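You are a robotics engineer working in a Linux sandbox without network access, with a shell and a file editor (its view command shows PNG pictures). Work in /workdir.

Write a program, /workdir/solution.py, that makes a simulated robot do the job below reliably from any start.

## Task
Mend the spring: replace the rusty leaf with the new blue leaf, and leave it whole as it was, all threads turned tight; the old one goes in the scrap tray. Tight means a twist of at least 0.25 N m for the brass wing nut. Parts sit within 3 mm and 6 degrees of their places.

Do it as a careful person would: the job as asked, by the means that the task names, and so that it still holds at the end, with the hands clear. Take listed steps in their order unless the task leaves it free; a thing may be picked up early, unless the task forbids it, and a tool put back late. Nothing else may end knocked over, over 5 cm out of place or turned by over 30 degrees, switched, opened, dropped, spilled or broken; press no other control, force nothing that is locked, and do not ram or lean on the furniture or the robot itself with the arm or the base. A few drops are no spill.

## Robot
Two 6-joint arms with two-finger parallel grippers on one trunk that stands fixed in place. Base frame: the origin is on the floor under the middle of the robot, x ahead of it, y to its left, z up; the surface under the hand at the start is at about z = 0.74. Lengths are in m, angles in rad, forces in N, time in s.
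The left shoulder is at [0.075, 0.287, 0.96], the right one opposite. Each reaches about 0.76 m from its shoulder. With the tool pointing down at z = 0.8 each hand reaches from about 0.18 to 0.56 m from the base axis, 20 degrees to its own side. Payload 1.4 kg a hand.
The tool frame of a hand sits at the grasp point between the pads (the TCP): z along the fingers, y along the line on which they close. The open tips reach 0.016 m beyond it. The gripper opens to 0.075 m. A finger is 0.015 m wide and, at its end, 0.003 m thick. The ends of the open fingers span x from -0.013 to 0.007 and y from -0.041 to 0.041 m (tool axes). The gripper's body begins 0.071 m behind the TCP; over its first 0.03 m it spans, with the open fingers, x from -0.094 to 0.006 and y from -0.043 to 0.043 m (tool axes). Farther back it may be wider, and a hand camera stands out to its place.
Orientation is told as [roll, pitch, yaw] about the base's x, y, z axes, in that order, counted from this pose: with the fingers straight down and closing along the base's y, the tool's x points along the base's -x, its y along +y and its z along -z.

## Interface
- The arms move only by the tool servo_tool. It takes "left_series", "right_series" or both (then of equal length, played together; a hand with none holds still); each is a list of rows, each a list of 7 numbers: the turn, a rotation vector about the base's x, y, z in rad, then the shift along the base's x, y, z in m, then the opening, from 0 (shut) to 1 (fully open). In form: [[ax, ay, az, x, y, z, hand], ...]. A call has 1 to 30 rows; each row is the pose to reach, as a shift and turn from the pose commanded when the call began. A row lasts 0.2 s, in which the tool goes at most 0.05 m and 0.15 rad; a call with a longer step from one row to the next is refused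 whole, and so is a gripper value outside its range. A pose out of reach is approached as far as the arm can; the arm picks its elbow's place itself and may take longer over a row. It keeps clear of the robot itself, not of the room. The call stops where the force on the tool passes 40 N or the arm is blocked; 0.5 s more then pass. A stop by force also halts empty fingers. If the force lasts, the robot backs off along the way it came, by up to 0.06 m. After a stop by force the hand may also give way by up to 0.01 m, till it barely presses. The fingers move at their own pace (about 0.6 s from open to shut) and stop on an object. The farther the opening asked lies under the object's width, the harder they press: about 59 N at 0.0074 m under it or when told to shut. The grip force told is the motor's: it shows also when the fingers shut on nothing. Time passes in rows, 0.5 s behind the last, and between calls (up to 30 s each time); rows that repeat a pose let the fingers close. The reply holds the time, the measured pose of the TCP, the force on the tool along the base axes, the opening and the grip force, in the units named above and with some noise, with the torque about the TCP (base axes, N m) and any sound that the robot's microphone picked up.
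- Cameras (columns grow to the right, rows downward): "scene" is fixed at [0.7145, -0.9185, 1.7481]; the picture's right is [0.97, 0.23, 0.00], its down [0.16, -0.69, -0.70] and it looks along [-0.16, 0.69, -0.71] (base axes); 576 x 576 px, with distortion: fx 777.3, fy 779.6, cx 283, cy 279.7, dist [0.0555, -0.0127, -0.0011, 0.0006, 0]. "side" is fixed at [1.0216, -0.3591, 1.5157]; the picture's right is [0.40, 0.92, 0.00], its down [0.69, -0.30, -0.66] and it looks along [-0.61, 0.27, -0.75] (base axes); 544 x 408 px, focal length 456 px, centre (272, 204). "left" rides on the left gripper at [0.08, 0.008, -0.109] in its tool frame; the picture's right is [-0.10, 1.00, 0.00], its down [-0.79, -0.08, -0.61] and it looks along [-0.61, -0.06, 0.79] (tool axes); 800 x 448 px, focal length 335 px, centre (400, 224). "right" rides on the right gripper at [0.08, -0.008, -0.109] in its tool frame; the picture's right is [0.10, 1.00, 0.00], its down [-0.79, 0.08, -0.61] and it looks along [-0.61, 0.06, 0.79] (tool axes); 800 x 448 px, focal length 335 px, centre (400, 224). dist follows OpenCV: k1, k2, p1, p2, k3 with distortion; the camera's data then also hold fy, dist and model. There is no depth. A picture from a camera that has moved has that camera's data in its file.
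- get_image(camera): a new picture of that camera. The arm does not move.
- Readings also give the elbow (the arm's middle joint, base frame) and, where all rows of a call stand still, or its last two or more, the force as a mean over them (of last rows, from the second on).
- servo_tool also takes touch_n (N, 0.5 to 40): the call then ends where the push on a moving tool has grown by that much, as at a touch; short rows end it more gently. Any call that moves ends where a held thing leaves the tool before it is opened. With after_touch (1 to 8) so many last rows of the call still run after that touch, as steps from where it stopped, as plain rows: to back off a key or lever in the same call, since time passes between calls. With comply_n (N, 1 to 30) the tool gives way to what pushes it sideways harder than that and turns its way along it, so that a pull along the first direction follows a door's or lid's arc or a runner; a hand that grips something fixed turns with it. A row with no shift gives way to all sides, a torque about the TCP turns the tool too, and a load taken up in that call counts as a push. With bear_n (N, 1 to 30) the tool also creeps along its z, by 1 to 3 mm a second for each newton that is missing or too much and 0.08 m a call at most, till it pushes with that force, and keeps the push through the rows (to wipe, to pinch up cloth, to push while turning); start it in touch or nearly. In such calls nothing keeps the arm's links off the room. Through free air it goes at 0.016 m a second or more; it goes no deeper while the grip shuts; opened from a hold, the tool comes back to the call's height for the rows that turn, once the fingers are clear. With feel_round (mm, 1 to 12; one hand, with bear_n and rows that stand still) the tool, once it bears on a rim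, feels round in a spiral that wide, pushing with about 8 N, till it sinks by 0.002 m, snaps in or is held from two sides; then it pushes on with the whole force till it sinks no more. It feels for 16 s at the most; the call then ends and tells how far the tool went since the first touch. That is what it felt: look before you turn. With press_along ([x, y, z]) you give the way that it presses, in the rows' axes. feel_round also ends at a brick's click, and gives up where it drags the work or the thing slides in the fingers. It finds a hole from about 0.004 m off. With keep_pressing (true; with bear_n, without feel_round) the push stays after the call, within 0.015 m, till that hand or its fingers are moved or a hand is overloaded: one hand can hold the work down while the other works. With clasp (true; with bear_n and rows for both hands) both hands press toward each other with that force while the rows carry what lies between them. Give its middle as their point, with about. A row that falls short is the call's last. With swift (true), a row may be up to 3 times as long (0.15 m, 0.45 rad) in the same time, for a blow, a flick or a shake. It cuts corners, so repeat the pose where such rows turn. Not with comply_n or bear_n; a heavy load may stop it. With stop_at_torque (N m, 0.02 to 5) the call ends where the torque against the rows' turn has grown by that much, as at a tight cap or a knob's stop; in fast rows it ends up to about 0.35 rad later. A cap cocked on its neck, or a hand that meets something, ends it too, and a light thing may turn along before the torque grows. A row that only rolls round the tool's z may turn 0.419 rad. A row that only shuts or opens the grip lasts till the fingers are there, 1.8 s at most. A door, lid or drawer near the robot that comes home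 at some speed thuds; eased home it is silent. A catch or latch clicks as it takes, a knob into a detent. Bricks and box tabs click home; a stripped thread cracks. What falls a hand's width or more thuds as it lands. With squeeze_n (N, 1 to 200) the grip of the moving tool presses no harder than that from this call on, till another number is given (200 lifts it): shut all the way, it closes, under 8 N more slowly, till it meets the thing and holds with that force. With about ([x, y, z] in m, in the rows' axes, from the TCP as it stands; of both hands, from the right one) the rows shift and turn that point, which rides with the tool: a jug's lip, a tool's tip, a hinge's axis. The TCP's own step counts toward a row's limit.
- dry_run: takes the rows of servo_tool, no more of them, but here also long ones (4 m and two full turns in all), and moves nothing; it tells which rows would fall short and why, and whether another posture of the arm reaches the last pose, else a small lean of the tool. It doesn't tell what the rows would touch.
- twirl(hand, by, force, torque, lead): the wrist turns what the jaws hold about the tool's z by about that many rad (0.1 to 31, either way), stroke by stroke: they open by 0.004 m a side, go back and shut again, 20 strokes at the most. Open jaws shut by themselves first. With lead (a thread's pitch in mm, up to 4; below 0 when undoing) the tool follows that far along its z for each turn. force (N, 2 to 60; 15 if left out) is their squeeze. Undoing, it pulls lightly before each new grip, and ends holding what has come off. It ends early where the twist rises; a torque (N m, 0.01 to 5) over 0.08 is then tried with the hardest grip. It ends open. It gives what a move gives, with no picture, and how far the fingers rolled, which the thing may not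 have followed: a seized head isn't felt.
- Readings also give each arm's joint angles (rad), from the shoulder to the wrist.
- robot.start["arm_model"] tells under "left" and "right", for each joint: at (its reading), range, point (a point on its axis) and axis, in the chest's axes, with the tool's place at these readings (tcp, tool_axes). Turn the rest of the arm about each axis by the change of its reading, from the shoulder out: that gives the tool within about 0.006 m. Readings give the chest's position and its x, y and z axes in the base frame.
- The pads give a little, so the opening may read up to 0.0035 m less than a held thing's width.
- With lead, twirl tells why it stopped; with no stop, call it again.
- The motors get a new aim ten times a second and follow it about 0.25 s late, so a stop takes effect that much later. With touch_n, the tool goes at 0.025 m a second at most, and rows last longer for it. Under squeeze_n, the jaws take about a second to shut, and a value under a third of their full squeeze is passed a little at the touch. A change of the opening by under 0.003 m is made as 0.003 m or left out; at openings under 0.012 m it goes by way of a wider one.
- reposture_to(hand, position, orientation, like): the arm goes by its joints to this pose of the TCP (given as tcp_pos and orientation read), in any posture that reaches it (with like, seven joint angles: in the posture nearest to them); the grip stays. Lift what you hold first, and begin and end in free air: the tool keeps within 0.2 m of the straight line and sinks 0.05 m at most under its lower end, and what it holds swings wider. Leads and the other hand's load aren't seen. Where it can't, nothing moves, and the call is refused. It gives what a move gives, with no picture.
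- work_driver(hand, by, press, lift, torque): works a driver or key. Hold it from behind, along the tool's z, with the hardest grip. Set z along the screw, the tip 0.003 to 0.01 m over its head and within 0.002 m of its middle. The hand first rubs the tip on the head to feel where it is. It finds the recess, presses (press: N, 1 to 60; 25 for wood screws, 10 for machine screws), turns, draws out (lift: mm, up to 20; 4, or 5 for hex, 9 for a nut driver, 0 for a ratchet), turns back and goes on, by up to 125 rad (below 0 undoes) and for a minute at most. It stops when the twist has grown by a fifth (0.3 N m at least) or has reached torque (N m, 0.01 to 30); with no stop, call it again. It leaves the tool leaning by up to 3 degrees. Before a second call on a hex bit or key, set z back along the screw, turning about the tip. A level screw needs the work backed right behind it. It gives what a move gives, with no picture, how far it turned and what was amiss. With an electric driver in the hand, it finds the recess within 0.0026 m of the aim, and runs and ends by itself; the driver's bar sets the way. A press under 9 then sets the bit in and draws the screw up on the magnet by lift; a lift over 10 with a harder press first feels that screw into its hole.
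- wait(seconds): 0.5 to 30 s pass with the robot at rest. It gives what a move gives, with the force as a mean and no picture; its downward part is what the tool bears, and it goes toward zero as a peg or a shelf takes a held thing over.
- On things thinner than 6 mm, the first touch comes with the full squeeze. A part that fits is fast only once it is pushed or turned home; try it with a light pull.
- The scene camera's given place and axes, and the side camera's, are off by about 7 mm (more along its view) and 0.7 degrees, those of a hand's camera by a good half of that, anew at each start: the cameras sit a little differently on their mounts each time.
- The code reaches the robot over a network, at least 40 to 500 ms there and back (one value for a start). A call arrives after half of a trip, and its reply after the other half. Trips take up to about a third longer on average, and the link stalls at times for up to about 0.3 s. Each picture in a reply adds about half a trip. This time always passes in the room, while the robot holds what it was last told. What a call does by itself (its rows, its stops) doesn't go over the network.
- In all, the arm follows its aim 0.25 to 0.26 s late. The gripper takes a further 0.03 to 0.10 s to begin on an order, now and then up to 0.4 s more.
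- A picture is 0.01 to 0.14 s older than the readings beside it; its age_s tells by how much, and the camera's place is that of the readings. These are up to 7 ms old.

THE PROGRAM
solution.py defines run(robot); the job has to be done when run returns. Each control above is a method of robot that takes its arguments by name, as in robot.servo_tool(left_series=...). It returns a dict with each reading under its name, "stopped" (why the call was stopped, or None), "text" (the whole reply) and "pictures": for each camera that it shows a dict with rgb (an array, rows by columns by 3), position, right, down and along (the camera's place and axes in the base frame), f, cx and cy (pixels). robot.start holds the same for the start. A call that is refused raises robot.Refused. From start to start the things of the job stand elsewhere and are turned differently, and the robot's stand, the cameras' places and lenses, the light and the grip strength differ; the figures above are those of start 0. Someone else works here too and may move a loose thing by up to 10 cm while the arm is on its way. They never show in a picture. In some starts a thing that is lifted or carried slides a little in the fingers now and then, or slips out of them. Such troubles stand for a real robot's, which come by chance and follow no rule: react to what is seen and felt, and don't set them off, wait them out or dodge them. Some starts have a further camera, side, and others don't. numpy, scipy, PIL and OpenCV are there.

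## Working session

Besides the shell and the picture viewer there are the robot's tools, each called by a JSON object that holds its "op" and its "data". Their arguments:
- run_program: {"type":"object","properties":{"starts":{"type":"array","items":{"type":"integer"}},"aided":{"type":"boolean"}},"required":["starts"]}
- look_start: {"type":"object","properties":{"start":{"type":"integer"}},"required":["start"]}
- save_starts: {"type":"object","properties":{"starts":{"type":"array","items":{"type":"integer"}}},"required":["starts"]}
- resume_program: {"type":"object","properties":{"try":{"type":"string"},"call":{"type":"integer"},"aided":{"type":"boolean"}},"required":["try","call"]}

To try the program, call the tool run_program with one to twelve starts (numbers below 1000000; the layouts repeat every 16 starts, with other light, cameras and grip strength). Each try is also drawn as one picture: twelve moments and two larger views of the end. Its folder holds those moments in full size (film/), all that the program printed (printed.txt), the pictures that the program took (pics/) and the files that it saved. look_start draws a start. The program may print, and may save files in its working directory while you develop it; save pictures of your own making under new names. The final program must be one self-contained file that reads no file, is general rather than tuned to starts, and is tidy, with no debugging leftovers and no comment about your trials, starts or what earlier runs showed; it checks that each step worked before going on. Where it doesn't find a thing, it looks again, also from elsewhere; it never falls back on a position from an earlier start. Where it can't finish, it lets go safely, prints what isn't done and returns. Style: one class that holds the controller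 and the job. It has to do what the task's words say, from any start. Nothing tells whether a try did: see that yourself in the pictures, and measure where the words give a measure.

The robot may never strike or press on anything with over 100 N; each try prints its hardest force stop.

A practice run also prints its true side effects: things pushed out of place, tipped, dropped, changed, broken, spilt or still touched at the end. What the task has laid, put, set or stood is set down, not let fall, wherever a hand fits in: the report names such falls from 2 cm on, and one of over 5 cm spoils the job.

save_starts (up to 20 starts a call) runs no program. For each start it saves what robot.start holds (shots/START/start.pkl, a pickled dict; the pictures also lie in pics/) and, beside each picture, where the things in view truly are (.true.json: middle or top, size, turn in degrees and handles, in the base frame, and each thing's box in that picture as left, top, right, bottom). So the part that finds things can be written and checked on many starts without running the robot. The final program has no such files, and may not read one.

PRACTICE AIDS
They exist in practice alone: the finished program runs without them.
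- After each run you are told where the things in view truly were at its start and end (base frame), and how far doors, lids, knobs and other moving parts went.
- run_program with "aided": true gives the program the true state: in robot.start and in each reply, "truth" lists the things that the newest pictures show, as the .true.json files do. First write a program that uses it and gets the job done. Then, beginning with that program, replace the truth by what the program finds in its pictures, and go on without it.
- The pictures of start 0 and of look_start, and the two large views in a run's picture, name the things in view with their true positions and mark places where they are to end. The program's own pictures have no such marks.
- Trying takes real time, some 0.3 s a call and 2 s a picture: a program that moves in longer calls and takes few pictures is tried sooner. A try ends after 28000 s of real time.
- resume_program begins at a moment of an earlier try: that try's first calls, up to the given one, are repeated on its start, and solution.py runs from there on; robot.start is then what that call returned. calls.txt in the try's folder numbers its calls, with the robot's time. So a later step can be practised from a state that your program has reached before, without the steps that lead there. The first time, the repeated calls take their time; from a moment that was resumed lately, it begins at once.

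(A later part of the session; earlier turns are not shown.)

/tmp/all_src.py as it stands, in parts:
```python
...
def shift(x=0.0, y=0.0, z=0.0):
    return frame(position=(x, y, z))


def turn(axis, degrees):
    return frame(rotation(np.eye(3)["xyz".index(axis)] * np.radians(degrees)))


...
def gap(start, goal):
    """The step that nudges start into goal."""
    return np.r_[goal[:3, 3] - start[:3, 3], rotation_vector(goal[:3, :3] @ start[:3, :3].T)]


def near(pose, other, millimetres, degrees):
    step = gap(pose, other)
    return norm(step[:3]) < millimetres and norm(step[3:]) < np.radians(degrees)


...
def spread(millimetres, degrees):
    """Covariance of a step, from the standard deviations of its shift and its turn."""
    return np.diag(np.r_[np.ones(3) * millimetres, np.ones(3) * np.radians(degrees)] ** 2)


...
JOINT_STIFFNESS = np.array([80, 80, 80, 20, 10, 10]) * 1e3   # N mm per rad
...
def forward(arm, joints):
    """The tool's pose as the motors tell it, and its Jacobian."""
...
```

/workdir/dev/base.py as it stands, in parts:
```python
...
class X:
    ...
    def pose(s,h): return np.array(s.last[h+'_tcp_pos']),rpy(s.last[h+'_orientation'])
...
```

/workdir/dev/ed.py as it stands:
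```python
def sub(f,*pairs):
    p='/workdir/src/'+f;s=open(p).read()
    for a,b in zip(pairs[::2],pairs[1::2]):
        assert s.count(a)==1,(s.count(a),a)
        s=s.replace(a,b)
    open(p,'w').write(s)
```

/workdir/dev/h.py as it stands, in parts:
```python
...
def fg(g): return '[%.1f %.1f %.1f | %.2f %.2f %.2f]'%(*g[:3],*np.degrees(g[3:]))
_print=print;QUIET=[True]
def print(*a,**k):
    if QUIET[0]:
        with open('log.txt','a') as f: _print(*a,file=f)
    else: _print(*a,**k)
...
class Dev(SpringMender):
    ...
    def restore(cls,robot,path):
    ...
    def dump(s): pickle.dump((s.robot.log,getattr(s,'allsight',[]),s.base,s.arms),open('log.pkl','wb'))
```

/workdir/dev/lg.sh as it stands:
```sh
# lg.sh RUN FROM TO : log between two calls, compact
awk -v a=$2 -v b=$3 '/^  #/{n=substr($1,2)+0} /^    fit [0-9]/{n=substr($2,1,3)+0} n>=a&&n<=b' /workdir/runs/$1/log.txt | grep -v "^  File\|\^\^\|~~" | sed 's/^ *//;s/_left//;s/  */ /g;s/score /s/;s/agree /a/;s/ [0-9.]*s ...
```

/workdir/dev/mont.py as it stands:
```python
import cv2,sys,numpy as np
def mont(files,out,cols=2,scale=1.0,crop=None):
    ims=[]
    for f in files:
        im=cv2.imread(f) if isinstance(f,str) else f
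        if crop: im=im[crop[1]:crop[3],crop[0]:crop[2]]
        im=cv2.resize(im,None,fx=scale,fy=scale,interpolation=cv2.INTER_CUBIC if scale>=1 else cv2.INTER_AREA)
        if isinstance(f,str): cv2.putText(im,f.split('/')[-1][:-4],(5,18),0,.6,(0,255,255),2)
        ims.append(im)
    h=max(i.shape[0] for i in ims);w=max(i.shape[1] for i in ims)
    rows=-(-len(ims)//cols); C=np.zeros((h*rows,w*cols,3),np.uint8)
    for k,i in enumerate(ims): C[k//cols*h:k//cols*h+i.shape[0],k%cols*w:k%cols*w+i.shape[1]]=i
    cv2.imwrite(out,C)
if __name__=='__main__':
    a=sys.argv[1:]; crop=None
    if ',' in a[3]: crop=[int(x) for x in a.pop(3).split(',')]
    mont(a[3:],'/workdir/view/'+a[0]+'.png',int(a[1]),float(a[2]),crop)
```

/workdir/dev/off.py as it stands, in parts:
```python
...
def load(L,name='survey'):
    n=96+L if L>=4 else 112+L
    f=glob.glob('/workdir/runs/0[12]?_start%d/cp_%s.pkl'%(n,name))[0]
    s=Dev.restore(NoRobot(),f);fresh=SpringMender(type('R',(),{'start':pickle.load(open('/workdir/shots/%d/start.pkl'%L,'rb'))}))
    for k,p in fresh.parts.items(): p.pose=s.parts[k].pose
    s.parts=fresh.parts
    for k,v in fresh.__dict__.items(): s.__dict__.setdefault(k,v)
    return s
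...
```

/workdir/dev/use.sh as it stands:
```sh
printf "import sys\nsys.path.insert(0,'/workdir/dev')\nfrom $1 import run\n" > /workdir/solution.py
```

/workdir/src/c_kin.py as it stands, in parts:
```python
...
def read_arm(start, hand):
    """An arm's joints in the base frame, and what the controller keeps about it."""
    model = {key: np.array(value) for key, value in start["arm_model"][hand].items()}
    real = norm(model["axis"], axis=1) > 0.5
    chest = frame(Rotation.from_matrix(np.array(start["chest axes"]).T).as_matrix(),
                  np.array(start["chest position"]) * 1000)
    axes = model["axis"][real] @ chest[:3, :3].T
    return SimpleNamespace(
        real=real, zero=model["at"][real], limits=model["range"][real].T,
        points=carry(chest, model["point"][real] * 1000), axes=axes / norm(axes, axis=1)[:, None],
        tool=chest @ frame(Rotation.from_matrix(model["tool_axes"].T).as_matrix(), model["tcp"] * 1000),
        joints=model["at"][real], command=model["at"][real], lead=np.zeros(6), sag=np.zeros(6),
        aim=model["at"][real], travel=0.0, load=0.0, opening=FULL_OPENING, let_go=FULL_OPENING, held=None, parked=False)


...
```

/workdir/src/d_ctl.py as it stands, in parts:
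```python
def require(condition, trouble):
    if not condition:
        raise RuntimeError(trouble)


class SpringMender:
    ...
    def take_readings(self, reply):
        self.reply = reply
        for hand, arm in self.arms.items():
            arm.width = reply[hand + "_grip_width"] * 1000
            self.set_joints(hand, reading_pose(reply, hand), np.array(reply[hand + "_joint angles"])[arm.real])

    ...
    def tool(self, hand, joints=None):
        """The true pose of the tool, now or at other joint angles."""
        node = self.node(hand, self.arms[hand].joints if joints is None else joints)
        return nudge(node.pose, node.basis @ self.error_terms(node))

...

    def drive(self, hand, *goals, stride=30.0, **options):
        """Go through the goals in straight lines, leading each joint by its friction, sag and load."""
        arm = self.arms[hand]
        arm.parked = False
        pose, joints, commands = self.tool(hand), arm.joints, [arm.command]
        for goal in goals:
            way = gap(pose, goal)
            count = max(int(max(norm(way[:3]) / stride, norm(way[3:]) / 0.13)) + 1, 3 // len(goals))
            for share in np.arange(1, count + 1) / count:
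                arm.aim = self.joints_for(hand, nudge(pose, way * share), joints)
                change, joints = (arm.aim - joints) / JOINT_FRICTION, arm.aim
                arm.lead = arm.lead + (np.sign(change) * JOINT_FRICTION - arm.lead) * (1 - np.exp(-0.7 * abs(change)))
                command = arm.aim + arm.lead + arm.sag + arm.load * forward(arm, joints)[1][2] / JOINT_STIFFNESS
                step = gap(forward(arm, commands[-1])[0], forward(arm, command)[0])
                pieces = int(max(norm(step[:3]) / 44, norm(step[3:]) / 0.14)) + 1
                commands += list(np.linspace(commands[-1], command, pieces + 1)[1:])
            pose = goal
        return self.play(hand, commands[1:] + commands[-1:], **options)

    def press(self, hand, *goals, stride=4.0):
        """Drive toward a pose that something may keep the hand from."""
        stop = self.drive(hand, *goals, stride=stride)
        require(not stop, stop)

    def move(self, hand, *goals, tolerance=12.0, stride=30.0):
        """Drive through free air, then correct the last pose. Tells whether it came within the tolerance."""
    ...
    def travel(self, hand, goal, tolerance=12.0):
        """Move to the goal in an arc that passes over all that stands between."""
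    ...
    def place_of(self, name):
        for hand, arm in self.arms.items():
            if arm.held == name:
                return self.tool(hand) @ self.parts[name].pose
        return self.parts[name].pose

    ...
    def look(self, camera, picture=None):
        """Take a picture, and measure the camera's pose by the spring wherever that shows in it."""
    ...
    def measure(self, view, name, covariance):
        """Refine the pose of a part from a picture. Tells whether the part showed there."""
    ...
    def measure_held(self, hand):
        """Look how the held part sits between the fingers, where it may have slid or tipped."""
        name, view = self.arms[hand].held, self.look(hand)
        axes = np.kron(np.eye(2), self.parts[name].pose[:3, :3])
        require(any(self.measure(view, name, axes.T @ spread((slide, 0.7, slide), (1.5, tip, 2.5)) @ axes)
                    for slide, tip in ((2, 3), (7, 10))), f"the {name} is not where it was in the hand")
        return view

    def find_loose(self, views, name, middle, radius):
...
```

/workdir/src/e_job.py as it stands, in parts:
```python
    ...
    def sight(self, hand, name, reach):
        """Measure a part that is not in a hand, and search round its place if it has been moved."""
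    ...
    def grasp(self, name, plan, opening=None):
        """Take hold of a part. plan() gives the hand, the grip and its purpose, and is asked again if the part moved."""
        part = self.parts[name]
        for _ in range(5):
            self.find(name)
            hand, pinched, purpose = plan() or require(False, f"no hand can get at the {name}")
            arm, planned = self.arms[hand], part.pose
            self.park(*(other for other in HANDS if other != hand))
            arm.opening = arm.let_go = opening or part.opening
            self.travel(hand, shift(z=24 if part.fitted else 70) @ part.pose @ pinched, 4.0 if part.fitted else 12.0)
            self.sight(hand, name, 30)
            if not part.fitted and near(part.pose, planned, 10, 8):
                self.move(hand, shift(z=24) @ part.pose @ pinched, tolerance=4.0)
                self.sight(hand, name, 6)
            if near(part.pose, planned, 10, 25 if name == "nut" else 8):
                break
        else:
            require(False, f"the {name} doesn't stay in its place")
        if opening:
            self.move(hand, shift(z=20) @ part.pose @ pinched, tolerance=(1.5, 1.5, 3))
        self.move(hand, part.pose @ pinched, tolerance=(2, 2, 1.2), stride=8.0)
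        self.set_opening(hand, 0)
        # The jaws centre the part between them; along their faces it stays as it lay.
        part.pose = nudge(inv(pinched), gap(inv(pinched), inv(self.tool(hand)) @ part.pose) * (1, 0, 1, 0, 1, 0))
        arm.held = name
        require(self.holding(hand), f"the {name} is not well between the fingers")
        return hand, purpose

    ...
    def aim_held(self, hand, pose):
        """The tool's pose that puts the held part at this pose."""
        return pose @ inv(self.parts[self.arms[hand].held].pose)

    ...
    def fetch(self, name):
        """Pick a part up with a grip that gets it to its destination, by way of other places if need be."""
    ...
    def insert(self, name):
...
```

```bash
cd /workdir; sh dev/lg.sh 025_start4 388 553 | grep -v "^fit\|^try\|^print\|^raise" | cut -c1-130 | sed 's/ | [-0-9. ]*\] F/] F/' | awk 'NR<=42 || NR>=92' | head -150
```

```text
meas nut True (0.5 94.4 -0.2 | -0.1 0.1 19.9) 
#389 t939 l -> (-1 94 19) off [0.3 0.4 0.3] F [-1. -0. 2.] M [-0.02 0.04 -0.02] w 62.1 
#390 open left 0 -> 19.8 f 56
#391 t943 l -> (-0 94 54) off [-1.2 -1.7 -3.4] F [-0. 1. -3.] M [ 0.03 -0.06 0. ] w 19.8 
#392 t948 l -> (0 -1 145) off [0.4 0.3 -0.6] F [ 1. 1. -1.] M [-0.04 -0.06 0. ] w 19.8 
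#393 t949 l -> (0 -1 130) off [1.1 1.5 2.7] F [-0. 0. 1.] M [-0.04 0.03 0.01] w 19.8 
#394 t951 l -> (0 -1 130) off [-0.6 -0.0 0.2] F [-0. 0. 0.] M [ 0.01 0.01 -0.02] w 19.8 
meas nut True (-0.4 0.3 110.8 | 0.1 2.0 124.4) in hand (3.2 0.0 18.6 | -179.9 -16.7 -179.4)
#396 t954 l -> (1 -2 129) off [-1.5 -1.0 -1.6] F [-2. -2. 0.] M [-0.05 -0.05 -0.04] w 19.8 
#397 t956 l -> (1 -2 129) off [-0.0 -0.8 -1.7] F [-2. -1. -2.] M [-0.06 -0.01 0.01] w 19.8 
#398 t957 l -> (1 -2 129) off [0.2 0.0 -0.7] F [ 1. 0. -0.] M [-0.05 -0.01 0.02] w 19.8 
#399 t960 l -> (1 -2 114) off [-1.4 1.5 7.1] F [1. 0. 6.] M [-0.09 -0.02 0.01] w 19.8 
meas nut True (-0.9 0.7 102.2 | -0.2 -0.7 124.9) in hand (3.4 0.1 18.3 | -179.9 -16.8 -179.3)
#401 t968 l -> (-1 1 114) off [0.6 -1.2 5.1] F [-3. -3. 2.] M [ 0.13 -0. 0.04] w 19.8 
#402 open left 62 -> 61.5 f 0
#404 t978 l -> (1 -1 139) off [1.8 0.9 3.4] F [-0. 1. 2.] M [-0.03 0. -0.01] w 61.5 
meas nut True (-0.3 0.2 100.7 | 0.1 0.3 -55.1) 
#406 t981 l -> (-0 0 120) off [-0.2 0.7 0.6] F [ 1. -0. 2.] M [-0.02 0.05 0. ] w 61.5 
#407 open left 0 -> 19.8 f 55
#408 t990 l -> (-1 1 118) off [-0.4 -0.8 -0.3] F [-3. -3. -0.] M [ 0.3 -0.01 0.06] w 19.8 
#409 open left 62 -> 62.1 f 0
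#411 t999 l -> (1 -1 143) off [1.1 0.9 3.0] F [-1. 1. 2.] M [-0.04 0. -0.02] w 62.1 
meas nut True (-0.3 -0.1 100.5 | 0.1 -0.1 126.5) 
#413 t1002 l -> (2 -3 120) off [-0.2 0.2 0.3] F [-1. -0. 2.] M [-0.04 0.04 -0.01] w 62.1 
#414 open left 0 -> 19.9 f 55
#415 t1011 l -> (-1 1 118) off [-1.3 1.2 -0.8] F [-3. -3. 1.] M [ 0.27 -0.14 0.05] w 19.9 
#416 open left 62 -> 62.3 f 0
#418 t1021 l -> (1 -1 143) off [2.1 0.5 3.5] F [-1. 1. 2.] M [-0.01 0.01 -0.02] w 62.3 
#419 t1022 l -> (1 -1 143) off [-0.2 0.3 -0.4] F [1. 0. 0.] M [0.03 0.01 0.04] w 62.3 
meas nut True (0.1 0.1 99.4 | -0.1 0.1 -54.5) 
#421 t1025 l -> (1 -2 119) off [0.4 -0.2 -0.1] F [-1. -0. 1.] M [0.01 0.03 0.04] w 62.3 
#422 open left 0 -> 20.0 f 54
#423 t1034 l -> (-1 1 117) off [-1.7 1.0 -1.0] F [-3. -2. 0.] M [0.11 0.01 0.04] w 19.9 
#424 open left 62 -> 62.3 f 0
#426 t1044 l -> (1 -1 142) off [-0.3 0.9 2.1] F [-1. -1. 2.] M [-0.04 -0.01 0. ] w 62.3 
meas nut True (-0.5 -0.2 98.9 | 0.1 -0.1 126.8) 
#428 t1047 l -> (2 -2 118) off [-1.0 -0.7 -2.4] F [-3. 0. 0.] M [-0.06 0.02 -0.05] w 62.3 
#429 t1048 l -> (2 -2 118) off [-0.9 -0.1 -1.3] F [-2. -1. -1.] M [ 0.03 0.01 -0.05] w 62.3 
#430 t1050 l -> (2 -2 118) off [0.1 0.2 -0.9] F [-1. -0. 0.] M [ 0.01 -0.04 -0.05] w 62.3 
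#431 open left 0 -> 19.8 f 55
#432 t1060 l -> (-1 1 116) off [-0.9 0.5 -1.4] F [-0. -2. -0.] M [ 0.27 -0.15 0.08] w 19.8 
#433 open left 62 -> 62.4 f 0
#491 t1236 l -> (2 -2 112) off [-0.8 -0.2 0.1] F [-0. 0. 1.] M [-0.06 0.02 -0.04] w 62.1 
#492 open left 0 -> 19.8 f 55
#493 t1240 l -> (-1 1 111) off [-1.7 -1.2 0.1] F [-2. -0. -1.] M [-0.07 0.13 -0.09] w 19.5 stopped in row 7 (le
#494 t1242 l -> (-0 -2 111) off [-1.8 0.7 0.1] F [2. 2. 1.] M [ 0.04 -0.09 0.36] w 19.5 
#496 t1245 l -> (-0 -2 111) off [-1.6 0.4 -0.1] F [1. 2. 1.] M [ 0.02 -0.27 0.44] w 19.6 
#498 t1248 l -> (-0 -2 111) off [-1.5 -0.1 -0.1] F [ 3. 1. -0.] M [ 0.05 -0.24 0.48] w 19.6 
#500 t1251 l -> (-0 -2 111) off [-1.4 0.1 -0.2] F [2. 2. 0.] M [-0. -0.25 0.43] w 19.8 
#502 t1253 l -> (-1 -2 111) off [-1.2 0.2 -0.2] F [2. 1. 0.] M [ 0.02 -0.34 0.33] w 19.9 
#504 t1256 l -> (-1 -2 111) off [-1.3 -0.1 -0.3] F [2. 1. 1.] M [ 0.1 -0.28 0.51] w 19.9 
#506 t1259 l -> (-1 -2 111) off [-1.2 -0.4 -0.5] F [1. 0. 1.] M [ 0.01 -0.45 0.6 ] w 19.9 
#508 t1262 l -> (-1 -1 111) off [-1.2 -0.8 -0.5] F [ 3. -0. -0.] M [ 0.21 -0.27 0.66] w 19.9 
#510 t1265 l -> (-2 -2 110) off [-0.2 0.3 0.0] F [-0. 1. -3.] M [ 0.18 -0.33 0.08] w 19.9 
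#511 open left 62 -> 62.3 f 0
#512 t1268 l -> (-1 -2 145) off [-1.4 -0.7 -2.5] F [ 0. 1. -2.] M [ 0.08 -0. 0.03] w 62.3 
meas nut True (0.4 0.2 92.8 | 0.1 0.2 90.9) 
== checkpoint 10 call 513
=== step 10 put in the left pin
#514 t1275 l -> (-87 -154 89) off [0.8 -0.8 0.3] F [-1. 1. 2.] M [-0.01 0.05 0.02] w 31.3 
meas left pin True (-85.5 -154.2 7.0 | 0.0 -0.0 -134.2) 
#516 t1278 l -> (-85 -154 43) off [-1.5 -1.2 -2.5] F [-1. -1. 3.] M [0.02 0.06 0. ] w 31.3 
meas left pin True (-86.3 -154.2 7.0 | 0.4 -0.0 -135.1) 
#518 t1280 l -> (-86 -154 19) off [-1.7 -1.4 -1.3] F [-0. -1. 2.] M [0.02 0.06 0.03] w 31.3 
#519 t1281 l -> (-86 -154 19) off [-1.2 -1.0 -1.3] F [ 1. -1. -0.] M [ 0. 0.03 -0.02] w 31.3 
#520 t1283 l -> (-86 -154 19) off [-0.0 -0.2 -0.7] F [ 1. 0. -2.] M [-0.01 0.04 0.02] w 31.3 
#521 open left 0 -> 13.0 f 55
#522 t1287 l -> (-87 -155 54) off [1.1 1.2 1.6] F [ 0. 0. -2.] M [ 0.02 -0.05 0. ] w 13.0 
#523 t1293 l -> (-108 -106 96) off [-2.7 -1.8 -0.6] F [-0. -2. 2.] M [-0.03 0.03 0.04] w 13.0 
#524 t1295 l -> (-108 -97 96) off [-4.2 -0.8 -2.4] F [-0. -1. -1.] M [-0.06 0. 0.05] w 12.9 
#525 t1296 l -> (-108 -97 96) off [-1.2 0.0 -0.8] F [ 1. -1. -2.] M [-0.01 -0.03 0.05] w 12.9 
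meas left pin True (-107.5 -96.3 81.6 | 0.3 0.3 -0.1) in hand (4.0 -0.3 12.9 | 150.2 0.1 -90.4)
#527 t1299 l -> (-108 -100 98) off [-1.2 -0.5 -0.8] F [ 0. 0. -2.] M [ 0.01 -0.01 -0.01] w 12.9 
#528 t1301 l -> (-108 -100 98) off [-0.5 0.0 0.7] F [ 0. -1. -2.] M [ 0.03 -0. 0. ] w 12.9 
#529 t1302 l -> (-108 -100 98) off [-0.3 -0.2 0.7] F [-2. -1. -0.] M [0.02 0.03 0. ] w 12.9 
#530 t1306 l -> (-108 -80 98) off [-0.6 -2.5 -0.7] F [-3. -2. -0.] M [-0.04 -0.01 0.07] w 12.9 
meas left pin True (-108.0 -78.7 82.3 | 0.8 -0.1 -0.7) in hand (3.4 -0.5 14.7 | 151.6 0.4 -89.7)
#532 t1309 l -> (-108 -64 99) off [0.1 -2.3 -0.6] F [-1. -2. -1.] M [0.03 0.03 0.03] w 12.9 
meas left pin True (-107.7 -63.2 82.9 | -0.8 0.1 0.7) in hand (3.6 -0.6 15.3 | 151.6 -0.0 -90.2)
#534 t1312 l -> (-109 -64 100) off [-0.2 -1.3 -1.5] F [ 2. 1. -3.] M [-0.1 0.07 0. ] w 12.9 
#535 t1314 l -> (-109 -64 100) off [-0.2 -1.3 -1.5] F [ 2. -0. -3.] M [-0.06 0.05 0.03] w 12.9 
#536 t1315 l -> (-109 -64 100) off [-0.2 -1.8 -1.6] F [ 3. 0. -4.] M [-0.08 0.01 0.01] w 12.9 
#537 t1317 l -> (-109 -64 100) off [-0.2 -1.7 -1.5] F [-1. -1. -5.] M [-0.13 -0.03 -0.01] w 12.9 
#538 t1318 l -> (-109 -64 100) off [0.1 -2.3 -1.4] F [-0. 1. -5.] M [-0.08 -0.02 -0.05] w 12.9 
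#539 t1320 l -> (-109 -64 100) off [-0.0 -2.2 -1.4] F [-1. 0. -5.] M [-0.12 -0.06 0.04] w 12.9 
#540 t1322 l -> (-109 -64 100) off [0.1 -2.5 -1.3] F [-3. 0. -6.] M [-0.11 -0.03 -0.02] w 12.9 
#541 t1323 l -> (-109 -64 100) off [-0.3 -2.1 -1.1] F [-2. -0. -6.] M [-0.12 -0.06 -0.02] w 12.9 
#542 t1325 l -> (-109 -64 100) off [0.1 -2.6 -1.0] F [ 1. 0. -5.] M [-0.18 -0.06 0. ] w 12.9 
#543 t1326 l -> (-109 -64 100) off [0.0 -2.4 -1.0] F [ 1. 1. -5.] M [-0.15 -0.02 -0.06] w 12.9 
#544 t1330 l -> (-109 -40 100) off [-0.8 -7.0 -2.0] F [-2. -4. -0.] M [ 0.12 -0.05 0.07] w 12.9 
#545 t1334 l -> (-108 -40 100) off [-1.8 -6.9 -1.9] F [-1. -3. -0.] M [ 0.3 -0.05 0.01] w 12.9 
#546 t1338 l -> (-107 -40 100) off [-2.7 -6.9 -1.8] F [-3. -3. -1.] M [ 0.31 -0.1 -0.02] w 12.9 
#547 t1341 l -> (-106 -40 100) off [-3.3 -7.3 -2.1] F [-4. -3. -0.] M [ 0.17 -0.12 -0.05] w 12.9 
meas left pin True (-108.8 -42.7 82.2 | -0.0 0.3 -1.1) in hand (2.8 -0.3 15.9 | 153.6 0.2 -90.0)
#549 t1344 l -> (-109 -47 98) off [-0.1 0.0 0.2] F [-0. -2. -0.] M [ 0.3 -0.01 0.01] w 12.9 
#550 open left 31 -> 30.9 f 0
#551 t1347 l -> (-109 -47 133) off [2.0 1.3 2.2] F [ 0. 0. -1.] M [ 0.06 -0.02 -0.02] w 30.9 
meas left pin True (-108.8 -48.7 82.1 | 2.5 -0.4 -1.2) 
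!! #552 Traceback (most recent call last):
require(near(part.pose, part.home, 2.5, 6), f"the {name} is not home")
RuntimeError: the left pin is not home

Trouble: the left pin is not home
```

```bash
cd /workdir; sh dev/lg.sh 025_start4 553 700 | grep -v "^fit\|^try\|^print\|^raise\|^$\|Trace\|Trouble" | cut -c1-130 | sed 's/ | [-0-9. ]*\] F/] F/;s/ M \[.*\] w/ w/' | awk '/^#/{k=$4 $5 $6 $7; if(k==last){held=$0;next} if(held)print held; held=""; last=k; if($2!="open"){held=$0;next}} {if(held)print held; held=""; last=""; print}' | head -90; python3 dev/mont.py z 2 0.9 150,100,650,400 runs/025_start4/pics/{548,552}_left.png; ls runs/025_start4/pics | tail -30 | grep png | tr '\n' ' '
```

```text
#554 t1352 l -> (-108 -45 170) off [0.4 1.0 0.7] F [-0. 0. -2.] w 30.9 
=== step 10 put in the left pin
#555 t1354 l -> (-109 -48 119) off [-0.9 1.1 0.9] F [ 0. -0. 3.] w 30.9 
meas left pin True (-109.0 -49.1 82.4 | 2.8 0.2 -1.1) 
#557 t1358 l -> (-109 -48 95) off [-0.5 0.6 -0.1] F [-2. 1. 1.] w 30.9 
#558 open left 0 -> 12.9 f 55
#559 t1363 l -> (-108 -112 95) off [1.3 0.4 1.5] F [ 2. 2. -0.] w 12.9 
#560 t1365 l -> (-108 -104 97) off [1.8 0.4 -0.6] F [-0. -1. 1.] w 12.9 
#562 t1369 l -> (-108 -95 97) off [-1.1 -1.0 -2.0] F [ 1. 0. -2.] w 12.9 
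meas left pin True (-109.5 -96.6 80.7 | -0.6 0.2 -0.3) in hand (6.6 0.1 11.9 | 154.5 0.4 -89.7)
#567 t1376 l -> (-108 -96 98) off [0.2 0.1 -0.2] F [ 0. -1. -0.] w 12.9 
#568 t1379 l -> (-108 -76 98) off [-0.4 -1.4 -1.2] F [-2. -2. -1.] w 12.9 
meas left pin True (-107.6 -78.3 81.6 | 1.7 0.6 -0.6) in hand (6.2 -0.3 13.7 | 156.0 0.4 -89.0)
#570 t1383 l -> (-108 -60 99) off [-0.4 -0.6 -1.8] F [-1. -2. -1.] w 12.9 
meas left pin True (-108.4 -58.4 80.9 | 1.8 -0.7 -0.7) in hand (4.6 0.1 16.3 | 158.0 1.3 -88.9)
#579 t1397 l -> (-108 -62 101) off [-0.2 -0.9 -0.7] F [ 2. 1. -4.] w 12.9 
#580 t1400 l -> (-108 -38 101) off [-1.3 -7.7 -1.6] F [-2. -4. -1.] w 12.9 
#581 t1404 l -> (-107 -38 101) off [-2.2 -7.6 -1.3] F [-0. -4. -1.] w 12.9 
#582 t1408 l -> (-106 -38 101) off [-2.6 -8.0 -1.2] F [-2. -2. -1.] w 12.9 
#583 t1412 l -> (-105 -38 101) off [-3.2 -8.7 -1.5] F [-4. -3. -1.] w 12.9 
meas left pin True (-108.4 -44.7 82.0 | -2.9 0.8 -0.0) in hand (4.1 0.1 17.0 | 156.9 0.9 -89.3)
#585 t1415 l -> (-108 -63 102) off [0.1 -0.6 -2.3] F [ 3. 2. -5.] w 12.9 
meas left pin True (-107.9 -58.9 80.8 | 2.4 0.4 1.0) in hand (3.1 -0.1 18.6 | 159.8 0.2 -89.9)
#596 t1432 l -> (-108 -63 103) off [-0.9 -2.4 -0.8] F [-1. -1. -6.] w 12.9 
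#597 t1436 l -> (-108 -39 103) off [-1.9 -6.9 -2.5] F [-1. -3. -3.] w 12.9 
#598 t1439 l -> (-107 -39 103) off [-2.7 -6.7 -2.6] F [-2. -1. -3.] w 12.9 
#599 t1443 l -> (-106 -39 103) off [-3.6 -6.5 -2.4] F [-1. -1. -4.] w 12.9 
meas left pin True (-108.8 -43.4 81.5 | -4.0 0.8 -1.1) in hand (2.8 -0.2 19.1 | 157.3 0.1 -89.2)
#602 t1448 l -> (-108 -65 103) off [0.6 -1.0 -2.2] F [ 3. 2. -8.] w 12.9 
meas left pin True (-107.7 -59.6 81.2 | 0.9 -0.1 0.7) in hand (2.1 -0.3 20.1 | 158.5 -0.2 -89.6)
#613 t1465 l -> (-107 -65 104) off [-2.1 -2.8 -0.7] F [ 2. -1. -5.] w 12.9 
#614 t1468 l -> (-107 -41 104) off [-2.7 -8.0 -2.8] F [-2. -4. -3.] w 12.9 
#615 t1472 l -> (-106 -41 104) off [-3.3 -8.3 -2.6] F [-3. -2. -3.] w 12.9 
#616 t1476 l -> (-105 -41 104) off [-4.5 -7.9 -2.5] F [-2. -2. -4.] w 12.9 
#617 t1480 l -> (-104 -41 104) off [-4.9 -8.3 -2.5] F [-3. -1. -4.] w 12.9 
meas left pin True (-108.4 -45.7 81.6 | -5.1 0.8 -0.4) in hand (2.4 -0.4 20.0 | 155.1 -0.1 -89.8)
#628 t1497 l -> (-108 -66 104) off [-0.8 -2.9 -0.6] F [-1. -1. -6.] w 12.9 
meas left pin True (-108.8 -63.9 83.6 | -3.8 -0.1 -1.3) in hand (1.9 -0.1 20.0 | 152.2 0.5 -89.0)
#632 t1503 l -> (-109 -68 103) off [1.4 -4.6 -1.9] F [ 3. 1. -7.] w 12.9 
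#633 t1507 l -> (-109 -44 103) off [0.2 -9.0 -3.2] F [-1. -4. -4.] w 12.9 
#634 t1511 l -> (-108 -44 103) off [-0.6 -8.7 -3.1] F [-2. -2. -4.] w 12.9 
#635 t1515 l -> (-107 -44 103) off [-1.4 -8.4 -3.4] F [-2. -1. -4.] w 12.9 
#636 t1519 l -> (-106 -44 103) off [-1.6 -7.2 -3.5] F [-3. -1. -4.] w 12.9 
meas left pin True (-107.8 -43.6 80.6 | -2.4 -0.6 -0.0) in hand (1.9 -0.4 20.0 | 151.6 0.6 -89.2)
#647 t1536 l -> (-108 -68 103) off [-0.8 -3.4 -1.3] F [-0. -0. -8.] w 12.9 
meas left pin True (-108.4 -64.4 82.0 | -1.8 0.0 -0.3) in hand (1.4 -0.2 20.5 | 150.9 0.7 -89.5)
#651 t1542 l -> (-108 -69 102) off [-0.2 -5.2 -0.9] F [ 3. 1. -4.] w 12.9 
#652 t1546 l -> (-108 -45 102) off [-1.1 -7.2 -2.6] F [-2. -3. -3.] w 12.9 
#653 t1550 l -> (-107 -45 102) off [-2.0 -7.2 -2.6] F [-2. -1. -3.] w 12.9 
#654 t1553 l -> (-106 -45 102) off [-2.3 -7.7 -2.5] F [-3. 0. -3.] w 12.9 
#655 t1557 l -> (-105 -45 102) off [-2.8 -6.5 -2.6] F [-3. -1. -3.] w 12.9 
meas left pin True (-108.5 -42.7 80.2 | -2.1 0.4 -0.2) in hand (1.5 0.0 20.4 | 150.2 0.8 -89.4)
#657 t1560 l -> (-108 -51 99) off [0.2 -0.6 0.4] F [-1. 1. -1.] w 12.9 
#658 open left 31 -> 30.9 f 0
#659 t1563 l -> (-107 -50 135) off [0.9 1.4 4.9] F [-0. 0. -2.] w 30.9 
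meas left pin False (-108.0 -43.2 82.5 | 1.8 0.0 0.0) 
meas left pin True (-107.5 -62.4 81.5 | 7.6 2.5 1.1) 
require(near(part.pose, part.home, 2.5, 6), f"the {name} is not home")
RuntimeError: the left pin is not home
#662 t1568 l -> (-105 -49 176) off [1.5 1.3 4.0] F [-0. 1. -2.] w 30.9 
=== step 10 put in the left pin
#663 t1573 l -> (-212 -19 261) off [0.4 1.7 1.3] F [ 0. -2. -2.] w 30.9 
#665 t1582 r -> (-107 -64 118) off [-1.4 0.9 0.2] F [-1. 2. 1.] w 31.4 
meas left pin True (-106.6 -67.5 81.6 | 1.4 6.3 1.9) 
#673 t1594 r -> (-105 -68 94) off [-0.5 1.2 0.6] F [-2. 5. -1.] w 31.4 
#674 open right 0 -> 0.0 f 38
hand, part = self.fetch(name)[0], self.parts[name]
self.put_aside(name)
hand, goal = self.grasp(name, partial(self.plan_aside, name))
require(self.holding(hand), f"the {name} is not well between the fingers")
RuntimeError: the left pin is not well between the fingers
#676 open right 31 -> 31.0 f 0
#677 t1600 r -> (-105 -67 128) off [0.5 -0.4 -1.1] F [-1. 2. 0.] w 31.0 
=== step 10 put in the left pin
#679 t1609 r -> (300 -540 268) off [0.3 -0.0 0.7] F [1. 2. 1.] w 31.0 
#680 t1612 l -> (-106 -66 118) off [0.1 2.1 2.4] F [ 0. -0. 2.] w 30.9 
meas left pin True (-107.1 -65.6 82.6 | 2.5 6.4 2.3) 
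#683 t1617 l -> (-106 -65 95) off [0.1 0.7 1.0] F [-0. 0. 1.] w 30.9 
#684 open left 0 -> 0.0 f 43
hand, part = self.fetch(name)[0], self.parts[name]
hand, goal = self.grasp(name, lambda: self.plan_pick(name, self.destinations(name)))
require(self.holding(hand), f"the {name} is not well between the fingers")
RuntimeError: the left pin is not well between the fingers
#686 open left 31 -> 31.0 f 0
#687 t1623 l -> (-106 -64 130) off [-0.8 0.1 1.6] F [ 0. 0. -2.] w 31.0 
=== step 10 put in the left pin
#688 t1624 l -> (-106 -65 119) off [1.2 0.0 0.5] F [0. 0. 2.] w 31.0 
meas left pin True (-107.0 -65.1 82.3 | 1.0 5.6 2.3) 
#690 t1628 l -> (-106 -64 95) off [-0.3 1.1 0.0] F [ 0. -0. 1.] w 31.0 
#691 open left 0 -> 0.0 f 42
625_left.png 627_left.png 640_left.png 642_left.png 657_left.png 660_left.png 675_left.png 687_left.png 695_left.png 706_left.png 714_left.png 718_left.png 725_right.png 740_left.png 748_left.png [ WARN:0@0.006] global loadsave.cpp:275 findDecoder imread_('runs/025_start4/pics/548_left.png'): can't open/read file: check file path/integrity
Traceback (most recent call last):
  File "/workdir/dev/mont.py", line 17, in <module>
    mont(a[3:],'/workdir/view/'+a[0]+'.png',int(a[1]),float(a[2]),crop)
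    ~~~~^^^^^^^^^^^^^^^^^^^^^^^^^^^^^^^^^^^^^^^^^^^^^^^^^^^^^^^^^^^^^^^
  File "/workdir/dev/mont.py", line 6, in mont
    if crop: im=im[crop[1]:crop[3],crop[0]:crop[2]]
                ~~^^^^^^^^^^^^^^^^^^^^^^^^^^^^^^^^^
TypeError: 'NoneType' object is not subscriptable
```

```bash
cd /workdir; python3 dev/mont.py z 3 0.75 500,100,1150,650 runs/025_start4/ov_{526,531,548,552,600,657}_left.jpg; ls runs/025_start4/ov_{5,6}* | sed 's/.*ov_//' | tr '\n' ' '
```

```text
513_left.jpg 515_left.jpg 517_left.jpg 526_left.jpg 531_left.jpg 533_left.jpg 548_left.jpg 552_left.jpg 556_left.jpg 563_left.jpg 569_left.jpg 571_left.jpg 584_left.jpg 586_left.jpg 600_left.jpg 603_left.jpg 618_left.jpg 629_left.jpg 637_left.jpg 648_left.jpg 656_left.jpg 660_left.jpg 666_right.jpg 681_left.jpg 689_left.jpg [ WARN:0@0.034] global loadsave.cpp:275 findDecoder imread_('runs/025_start4/ov_657_left.jpg'): can't open/read file: check file path/integrity
Traceback (most recent call last):
  File "/workdir/dev/mont.py", line 17, in <module>
    mont(a[3:],'/workdir/view/'+a[0]+'.png',int(a[1]),float(a[2]),crop)
    ~~~~^^^^^^^^^^^^^^^^^^^^^^^^^^^^^^^^^^^^^^^^^^^^^^^^^^^^^^^^^^^^^^^
  File "/workdir/dev/mont.py", line 6, in mont
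    if crop: im=im[crop[1]:crop[3],crop[0]:crop[2]]
                ~~^^^^^^^^^^^^^^^^^^^^^^^^^^^^^^^^^
TypeError: 'NoneType' object is not subscriptable
```

View /workdir/view/z.png

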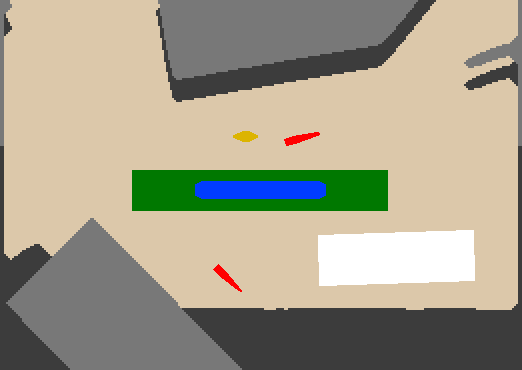

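```bash
cd /workdir; python3 dev/mont.py z 3 0.95 560,130,1080,600 runs/025_start4/ov_{526,531,548,552,656,681}_left.jpg
```

```text
(no output)
```

View /workdir/view/z.png

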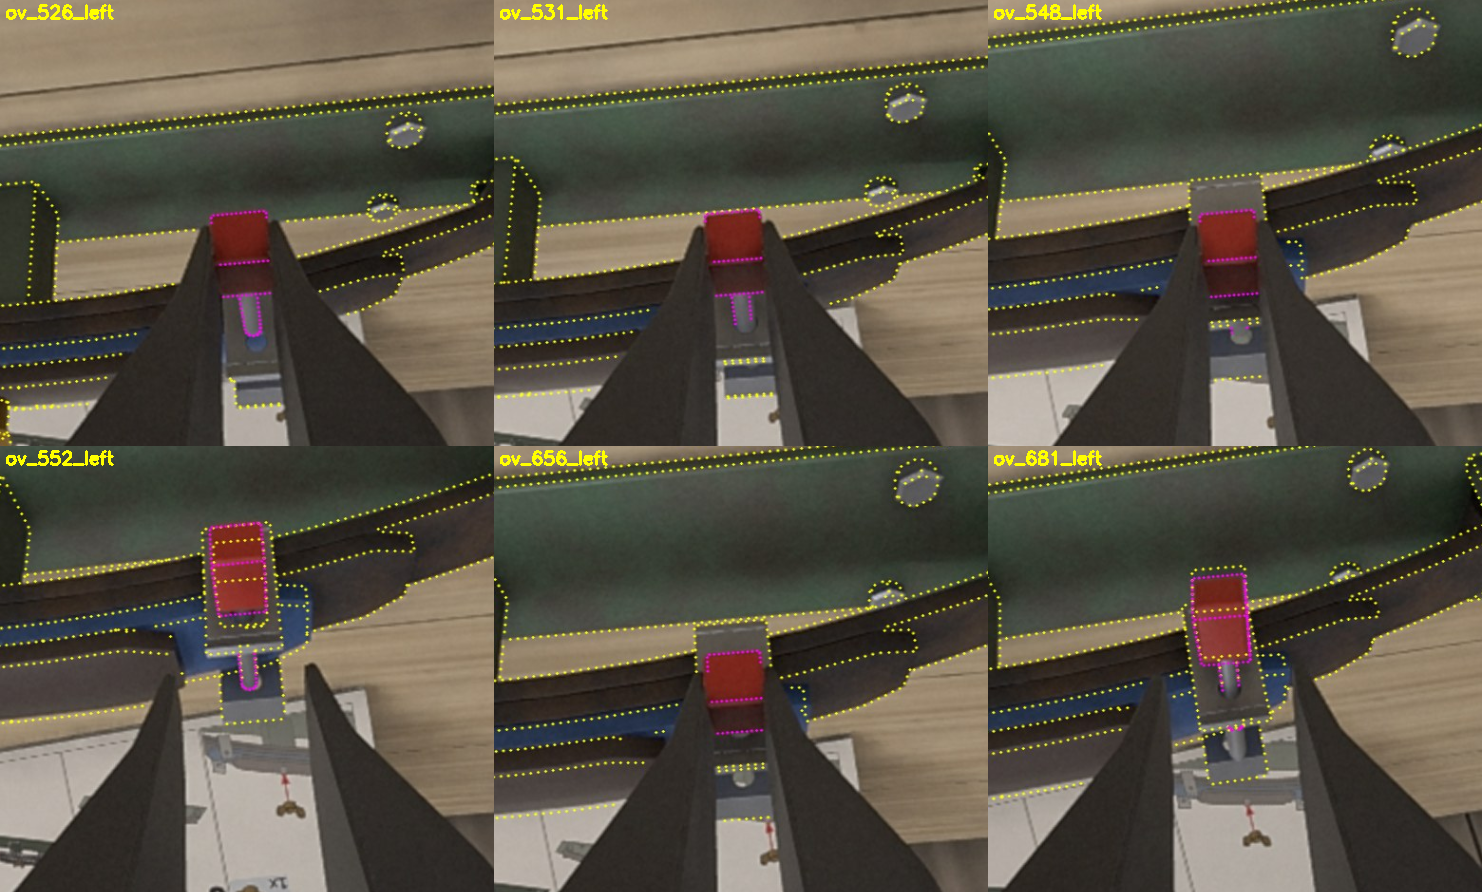

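```bash
cd /workdir; python3 - <<'E'
import sys;sys.path.insert(0,'dev')
from ed import sub
sub('d_ctl.py',
'''        name, view = self.arms[hand].held, self.look(hand)
        axes = np.kron(np.eye(2), self.parts[name].pose[:3, :3])
        require(any(self.measure(view, name, axes.T @ spread((slide, 0.7, slide), (1.5, tip, 2.5)) @ axes)
                    for slide, tip in ((2, 3), (7, 10))), f"the {name} is not where it was in the hand")
        return view
''','''        arm, view = self.arms[hand], self.look(hand)
        part = self.parts[arm.held]
        # A picture tells little about distance, so the part is taken to slide across the line of sight.
        axes = np.kron(np.eye(2), turn("y", 36)[:3, :3] @ arm.grasped[:3, :3])
        for covariance in (spread((2, 0.7, 0.4), (1, 2, 1)), spread((7, 0.7, 2), (1.5, 12, 2))):
            part.pose = arm.grasped
            if self.measure(view, arm.held, axes.T @ covariance @ axes):
                if not near(part.pose, arm.grasped, 3, 4):
                    arm.grasped = part.pose
                return view
        raise RuntimeError(f"the {arm.held} is not where it was in the hand")
''')
sub('e_job.py','''        arm.held = name
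''','''        arm.held, arm.grasped = name, part.pose
''')
sub('c_kin.py','held=None,','held=None, grasped=None,')
E
python3 -c "
import sys;sys.path.insert(0,'dev')
from h import *
from h import _print
_print(turn('y',36)[:3,:3]@np.array([-80,0,109]))"
cat > dev/x12.py <<'E'
from h import *
from h import _print
def run(robot):
    s=Dev.restore(robot,'/workdir/runs/022_start4/cp_7.pkl');name='blue leaf';p=s.parts[name];s.verbose=False
    try:
        hand,goal=s.fetch(name);arm=s.arms[hand];above=shift(z=118.3-84)@goal
        s.travel(hand,s.aim_held(hand,shift(y=-45,z=10)@above));s.measure_held(hand)
        for off in ((2,0),(-2,0),(0,2),(0,-2),(2.5,2.5),(-2.5,-2.5),(-2.5,2.5),(2.5,-2.5),(1.5,0),(0,0)):
            s.move(hand,s.aim_held(hand,above),tolerance=2.5,stride=6);s.measure_held(hand)
            s.move(hand,s.aim_held(hand,shift(*off)@above),tolerance=(1,1,2),stride=6)
            s.press(hand,s.aim_held(hand,shift(*off,-7)@above),stride=2);a=s.place_of(name)[:3,3];t=s.reply['time']
            r=s.robot.servo_tool(left_series=[[0,0,0,0,0,0,0]]*3,bear_n=5,feel_round=6,press_along=[0,0,-1]);s.take_readings(r)
            _print(off,a.round(1),s.place_of(name)[:3,3].round(1),'%.0fs'%(r['time']-t),str(r['stopped'])[:150]);print(r['text'])
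            if r['stopped']: arm.command,arm.lead=arm.joints,-arm.sag
            s.press(hand,s.aim_held(hand,shift(z=20)@above),stride=5);_print('    up off',fg(gap(s.aim_held(hand,shift(z=20)@above),s.tool(hand))))
            arm.command=arm.command+arm.joints-arm.aim
    finally: s.dump()
E
sh dev/use.sh x12
```

```text
[ -0.65   0.   135.21]
```

{"op": "resume_program", "data": {"try": "022_start4", "call": 209}}

```text
start 4: the program ran to its end; ended at 914 s after 114 calls; force stops 0; side effects: sp mid is still touched; picture: runs/026_start4/film.png
truly, at the start (base frame, m): long black leaf middle [0.435, 0.223, 0.804], turned -45.0 degrees; blue leaf middle [0.305, 0.289, 0.749], turned -139.0 degrees; short black leaf middle [0.435, 0.223, 0.826], turned -45.0 degrees; red clip pin middle [0.354, 0.294, 0.824], turned -45.0 degrees; red clip pin middle [0.507, 0.142, 0.824], turned -45.0 degrees; brass wing nut middle [0.435, 0.223, 0.844], turned -45.0 degrees; rusty leaf middle [0.435, 0.223, 0.815], turned -45.0 degrees; scrap top [0.53, -0.064, 0.744], turned -45.0 degrees; scrap tray middle [0.53, -0.064, 0.752], turned -45.0 degrees; leaflet middle [0.662, 0.426, 0.873], turned -35.0 degrees
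truly, at the end (base frame, m): long black leaf middle [0.435, 0.223, 0.804], turned -45.0 degrees; blue leaf middle [0.435, 0.224, 0.828], turned 135.0 degrees; short black leaf middle [0.349, 0.156, 0.746], turned -45.0 degrees; red clip pin middle [0.265, 0.144, 0.747], turned -180.0 degrees; red clip pin middle [0.567, 0.236, 0.747], turned -120.0 degrees; brass wing nut middle [0.488, 0.319, 0.752], turned -44.0 degrees; rusty leaf middle [0.522, -0.057, 0.753], turned -44.0 degrees; scrap top [0.53, -0.064, 0.744], turned -45.0 degrees; leaflet middle [0.662, 0.426, 0.873], turned -35.0 degrees; scrap tray middle [0.53, -0.064, 0.752], turned -45.0 degrees
(2, 0) [  4.8   1.6 114. ] [  5.9   1.6 112.8] 17s None
    up off [13.4 7.5 -16.7 | -0.23 0.11 0.01]
(-2, 0) [  0.3   0.4 116. ] [-2.1  1.8 86. ] 20s None
    up off [-3.2 1.1 -42.2 | -0.27 -3.56 -0.17]
(0, 2) [-11.6   1.5 116.2] [-10.7   0.9 112.3] 18s None
    up off [-10.4 2.5 -16.0 | -0.03 2.42 0.35]
(0, -2) [  1.5  -0.5 113.8] [-1.2  2.6 85.1] 19s None
    up off [-2.6 2.5 -42.4 | -1.32 -2.40 0.20]
(2.5, 2.5) [ -3.6   8.5 116.5] [ -1.6  11.4 111.7] 18s None
    up off [-7.9 13.1 -20.8 | 1.10 1.10 0.83]
(-2.5, -2.5) [ -2.7  -2.5 112.5] [ -2.3  -1.2 111.1] 18s None
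    up off [-3.4 1.3 -19.2 | 0.32 -0.08 0.12]
(-2.5, 2.5) [ -3.1   2.4 115. ] [-0.6  0.3 86.4] 19s stopped in row 3 (left hand): it sank and bears again, or is held from two sides; the commanded pose is now the measured one
    up off [-1.5 -2.1 3.3 | -0.01 -0.38 -0.03]
(2.5, -2.5) [  3.9  -2.  113.3] [-0.3  0.6 86.6] 20s stopped in row 3 (left hand): it sank and bears again, or is held from two sides; the commanded pose is now the measured one
    up off [-1.6 -3.5 2.0 | -0.29 -0.32 0.04]
(1.5, 0) [  2.   -0.3 114. ] [  3.7   1.1 111.9] 18s None
    up off [2.2 1.8 -17.6 | 0.07 -0.24 0.19]
(0, 0) [  0.6   0.3 113.4] [-0.6  2.8 86.2] 19s None
    up off [-1.5 3.0 -42.7 | -0.99 -1.80 0.17]
```

```bash
cd /workdir; python3 - <<'E'
import sys;sys.path.insert(0,'dev')
from ed import sub
sub('d_ctl.py',
'''    def drive(self, hand, *goals, stride=30.0, **options):
        """Go through the goals in straight lines, leading each joint by its friction, sag and load."""
        arm = self.arms[hand]
        arm.parked = False
''','''    def drive(self, hand, *goals, stride=30.0, push=(0, 0, 0), **options):
        """Go through the goals in straight lines, leading each joint by its friction, its sag and the force on it."""
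        arm = self.arms[hand]
        arm.parked, force = False, np.add(push, (0, 0, arm.load)) @ self.base[:3, :3]
''',
'arm.load * forward(arm, joints)[1][2] / JOINT_STIFFNESS','force @ forward(arm, joints)[1][:3] / JOINT_STIFFNESS',
'''    def press(self, hand, *goals, stride=4.0):
        """Drive toward a pose that something may keep the hand from."""
        stop = self.drive(hand, *goals, stride=stride)
''','''    def press(self, hand, *goals, stride=4.0, push=(0, 0, 0)):
        """Drive toward a pose that something may keep the hand from, and push on that with a force."""
        stop = self.drive(hand, *goals, stride=stride, push=push)
''')
E
cat > dev/x12.py <<'E'
from h import *
from h import _print
def run(robot):
    s=Dev.restore(robot,'/workdir/runs/022_start4/cp_7.pkl');name='blue leaf';p=s.parts[name];s.verbose=False
    k=np.arange(1,73);Z=np.c_[5*np.sin(k*np.pi/6),np.interp(k,(0,24,72),(0,2.5,-2.5)),0*k]
    try:
        hand,goal=s.fetch(name);arm=s.arms[hand];above=shift(z=118.3-84)@goal
        s.travel(hand,s.aim_held(hand,shift(y=-45,z=10)@above));s.measure_held(hand)
        for F,off in [(f,o) for f in (3,5) for o in ((0,0),(2,0),(-2,0),(0,1.5),(0,-1.5),(2,1.5),(-2,-1.5))]:
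            s.move(hand,s.aim_held(hand,above),tolerance=2.5,stride=6);s.measure_held(hand)
            s.move(hand,s.aim_held(hand,shift(*off)@above),tolerance=(1,1,2),stride=6)
            aim=s.aim_held(hand,shift(*off,-6)@above);s.press(hand,aim,stride=2);out=[s.place_of(name)[:3,3].round(1)]
            s.press(hand,aim,push=(0,0,-F));out.append(s.place_of(name)[:3,3].round(1))
            for part in np.split(Z,6):
                if out[-1][2]<110.5: break
                s.press(hand,*(shift(*q)@aim for q in part),push=(0,0,-F));out.append(s.place_of(name)[:3,3].round(1))
            _print(F,off,*out,'Fz %.0f'%s.reply['left_force'][2])
    finally: s.dump()
E
```

```text
(no output)
```

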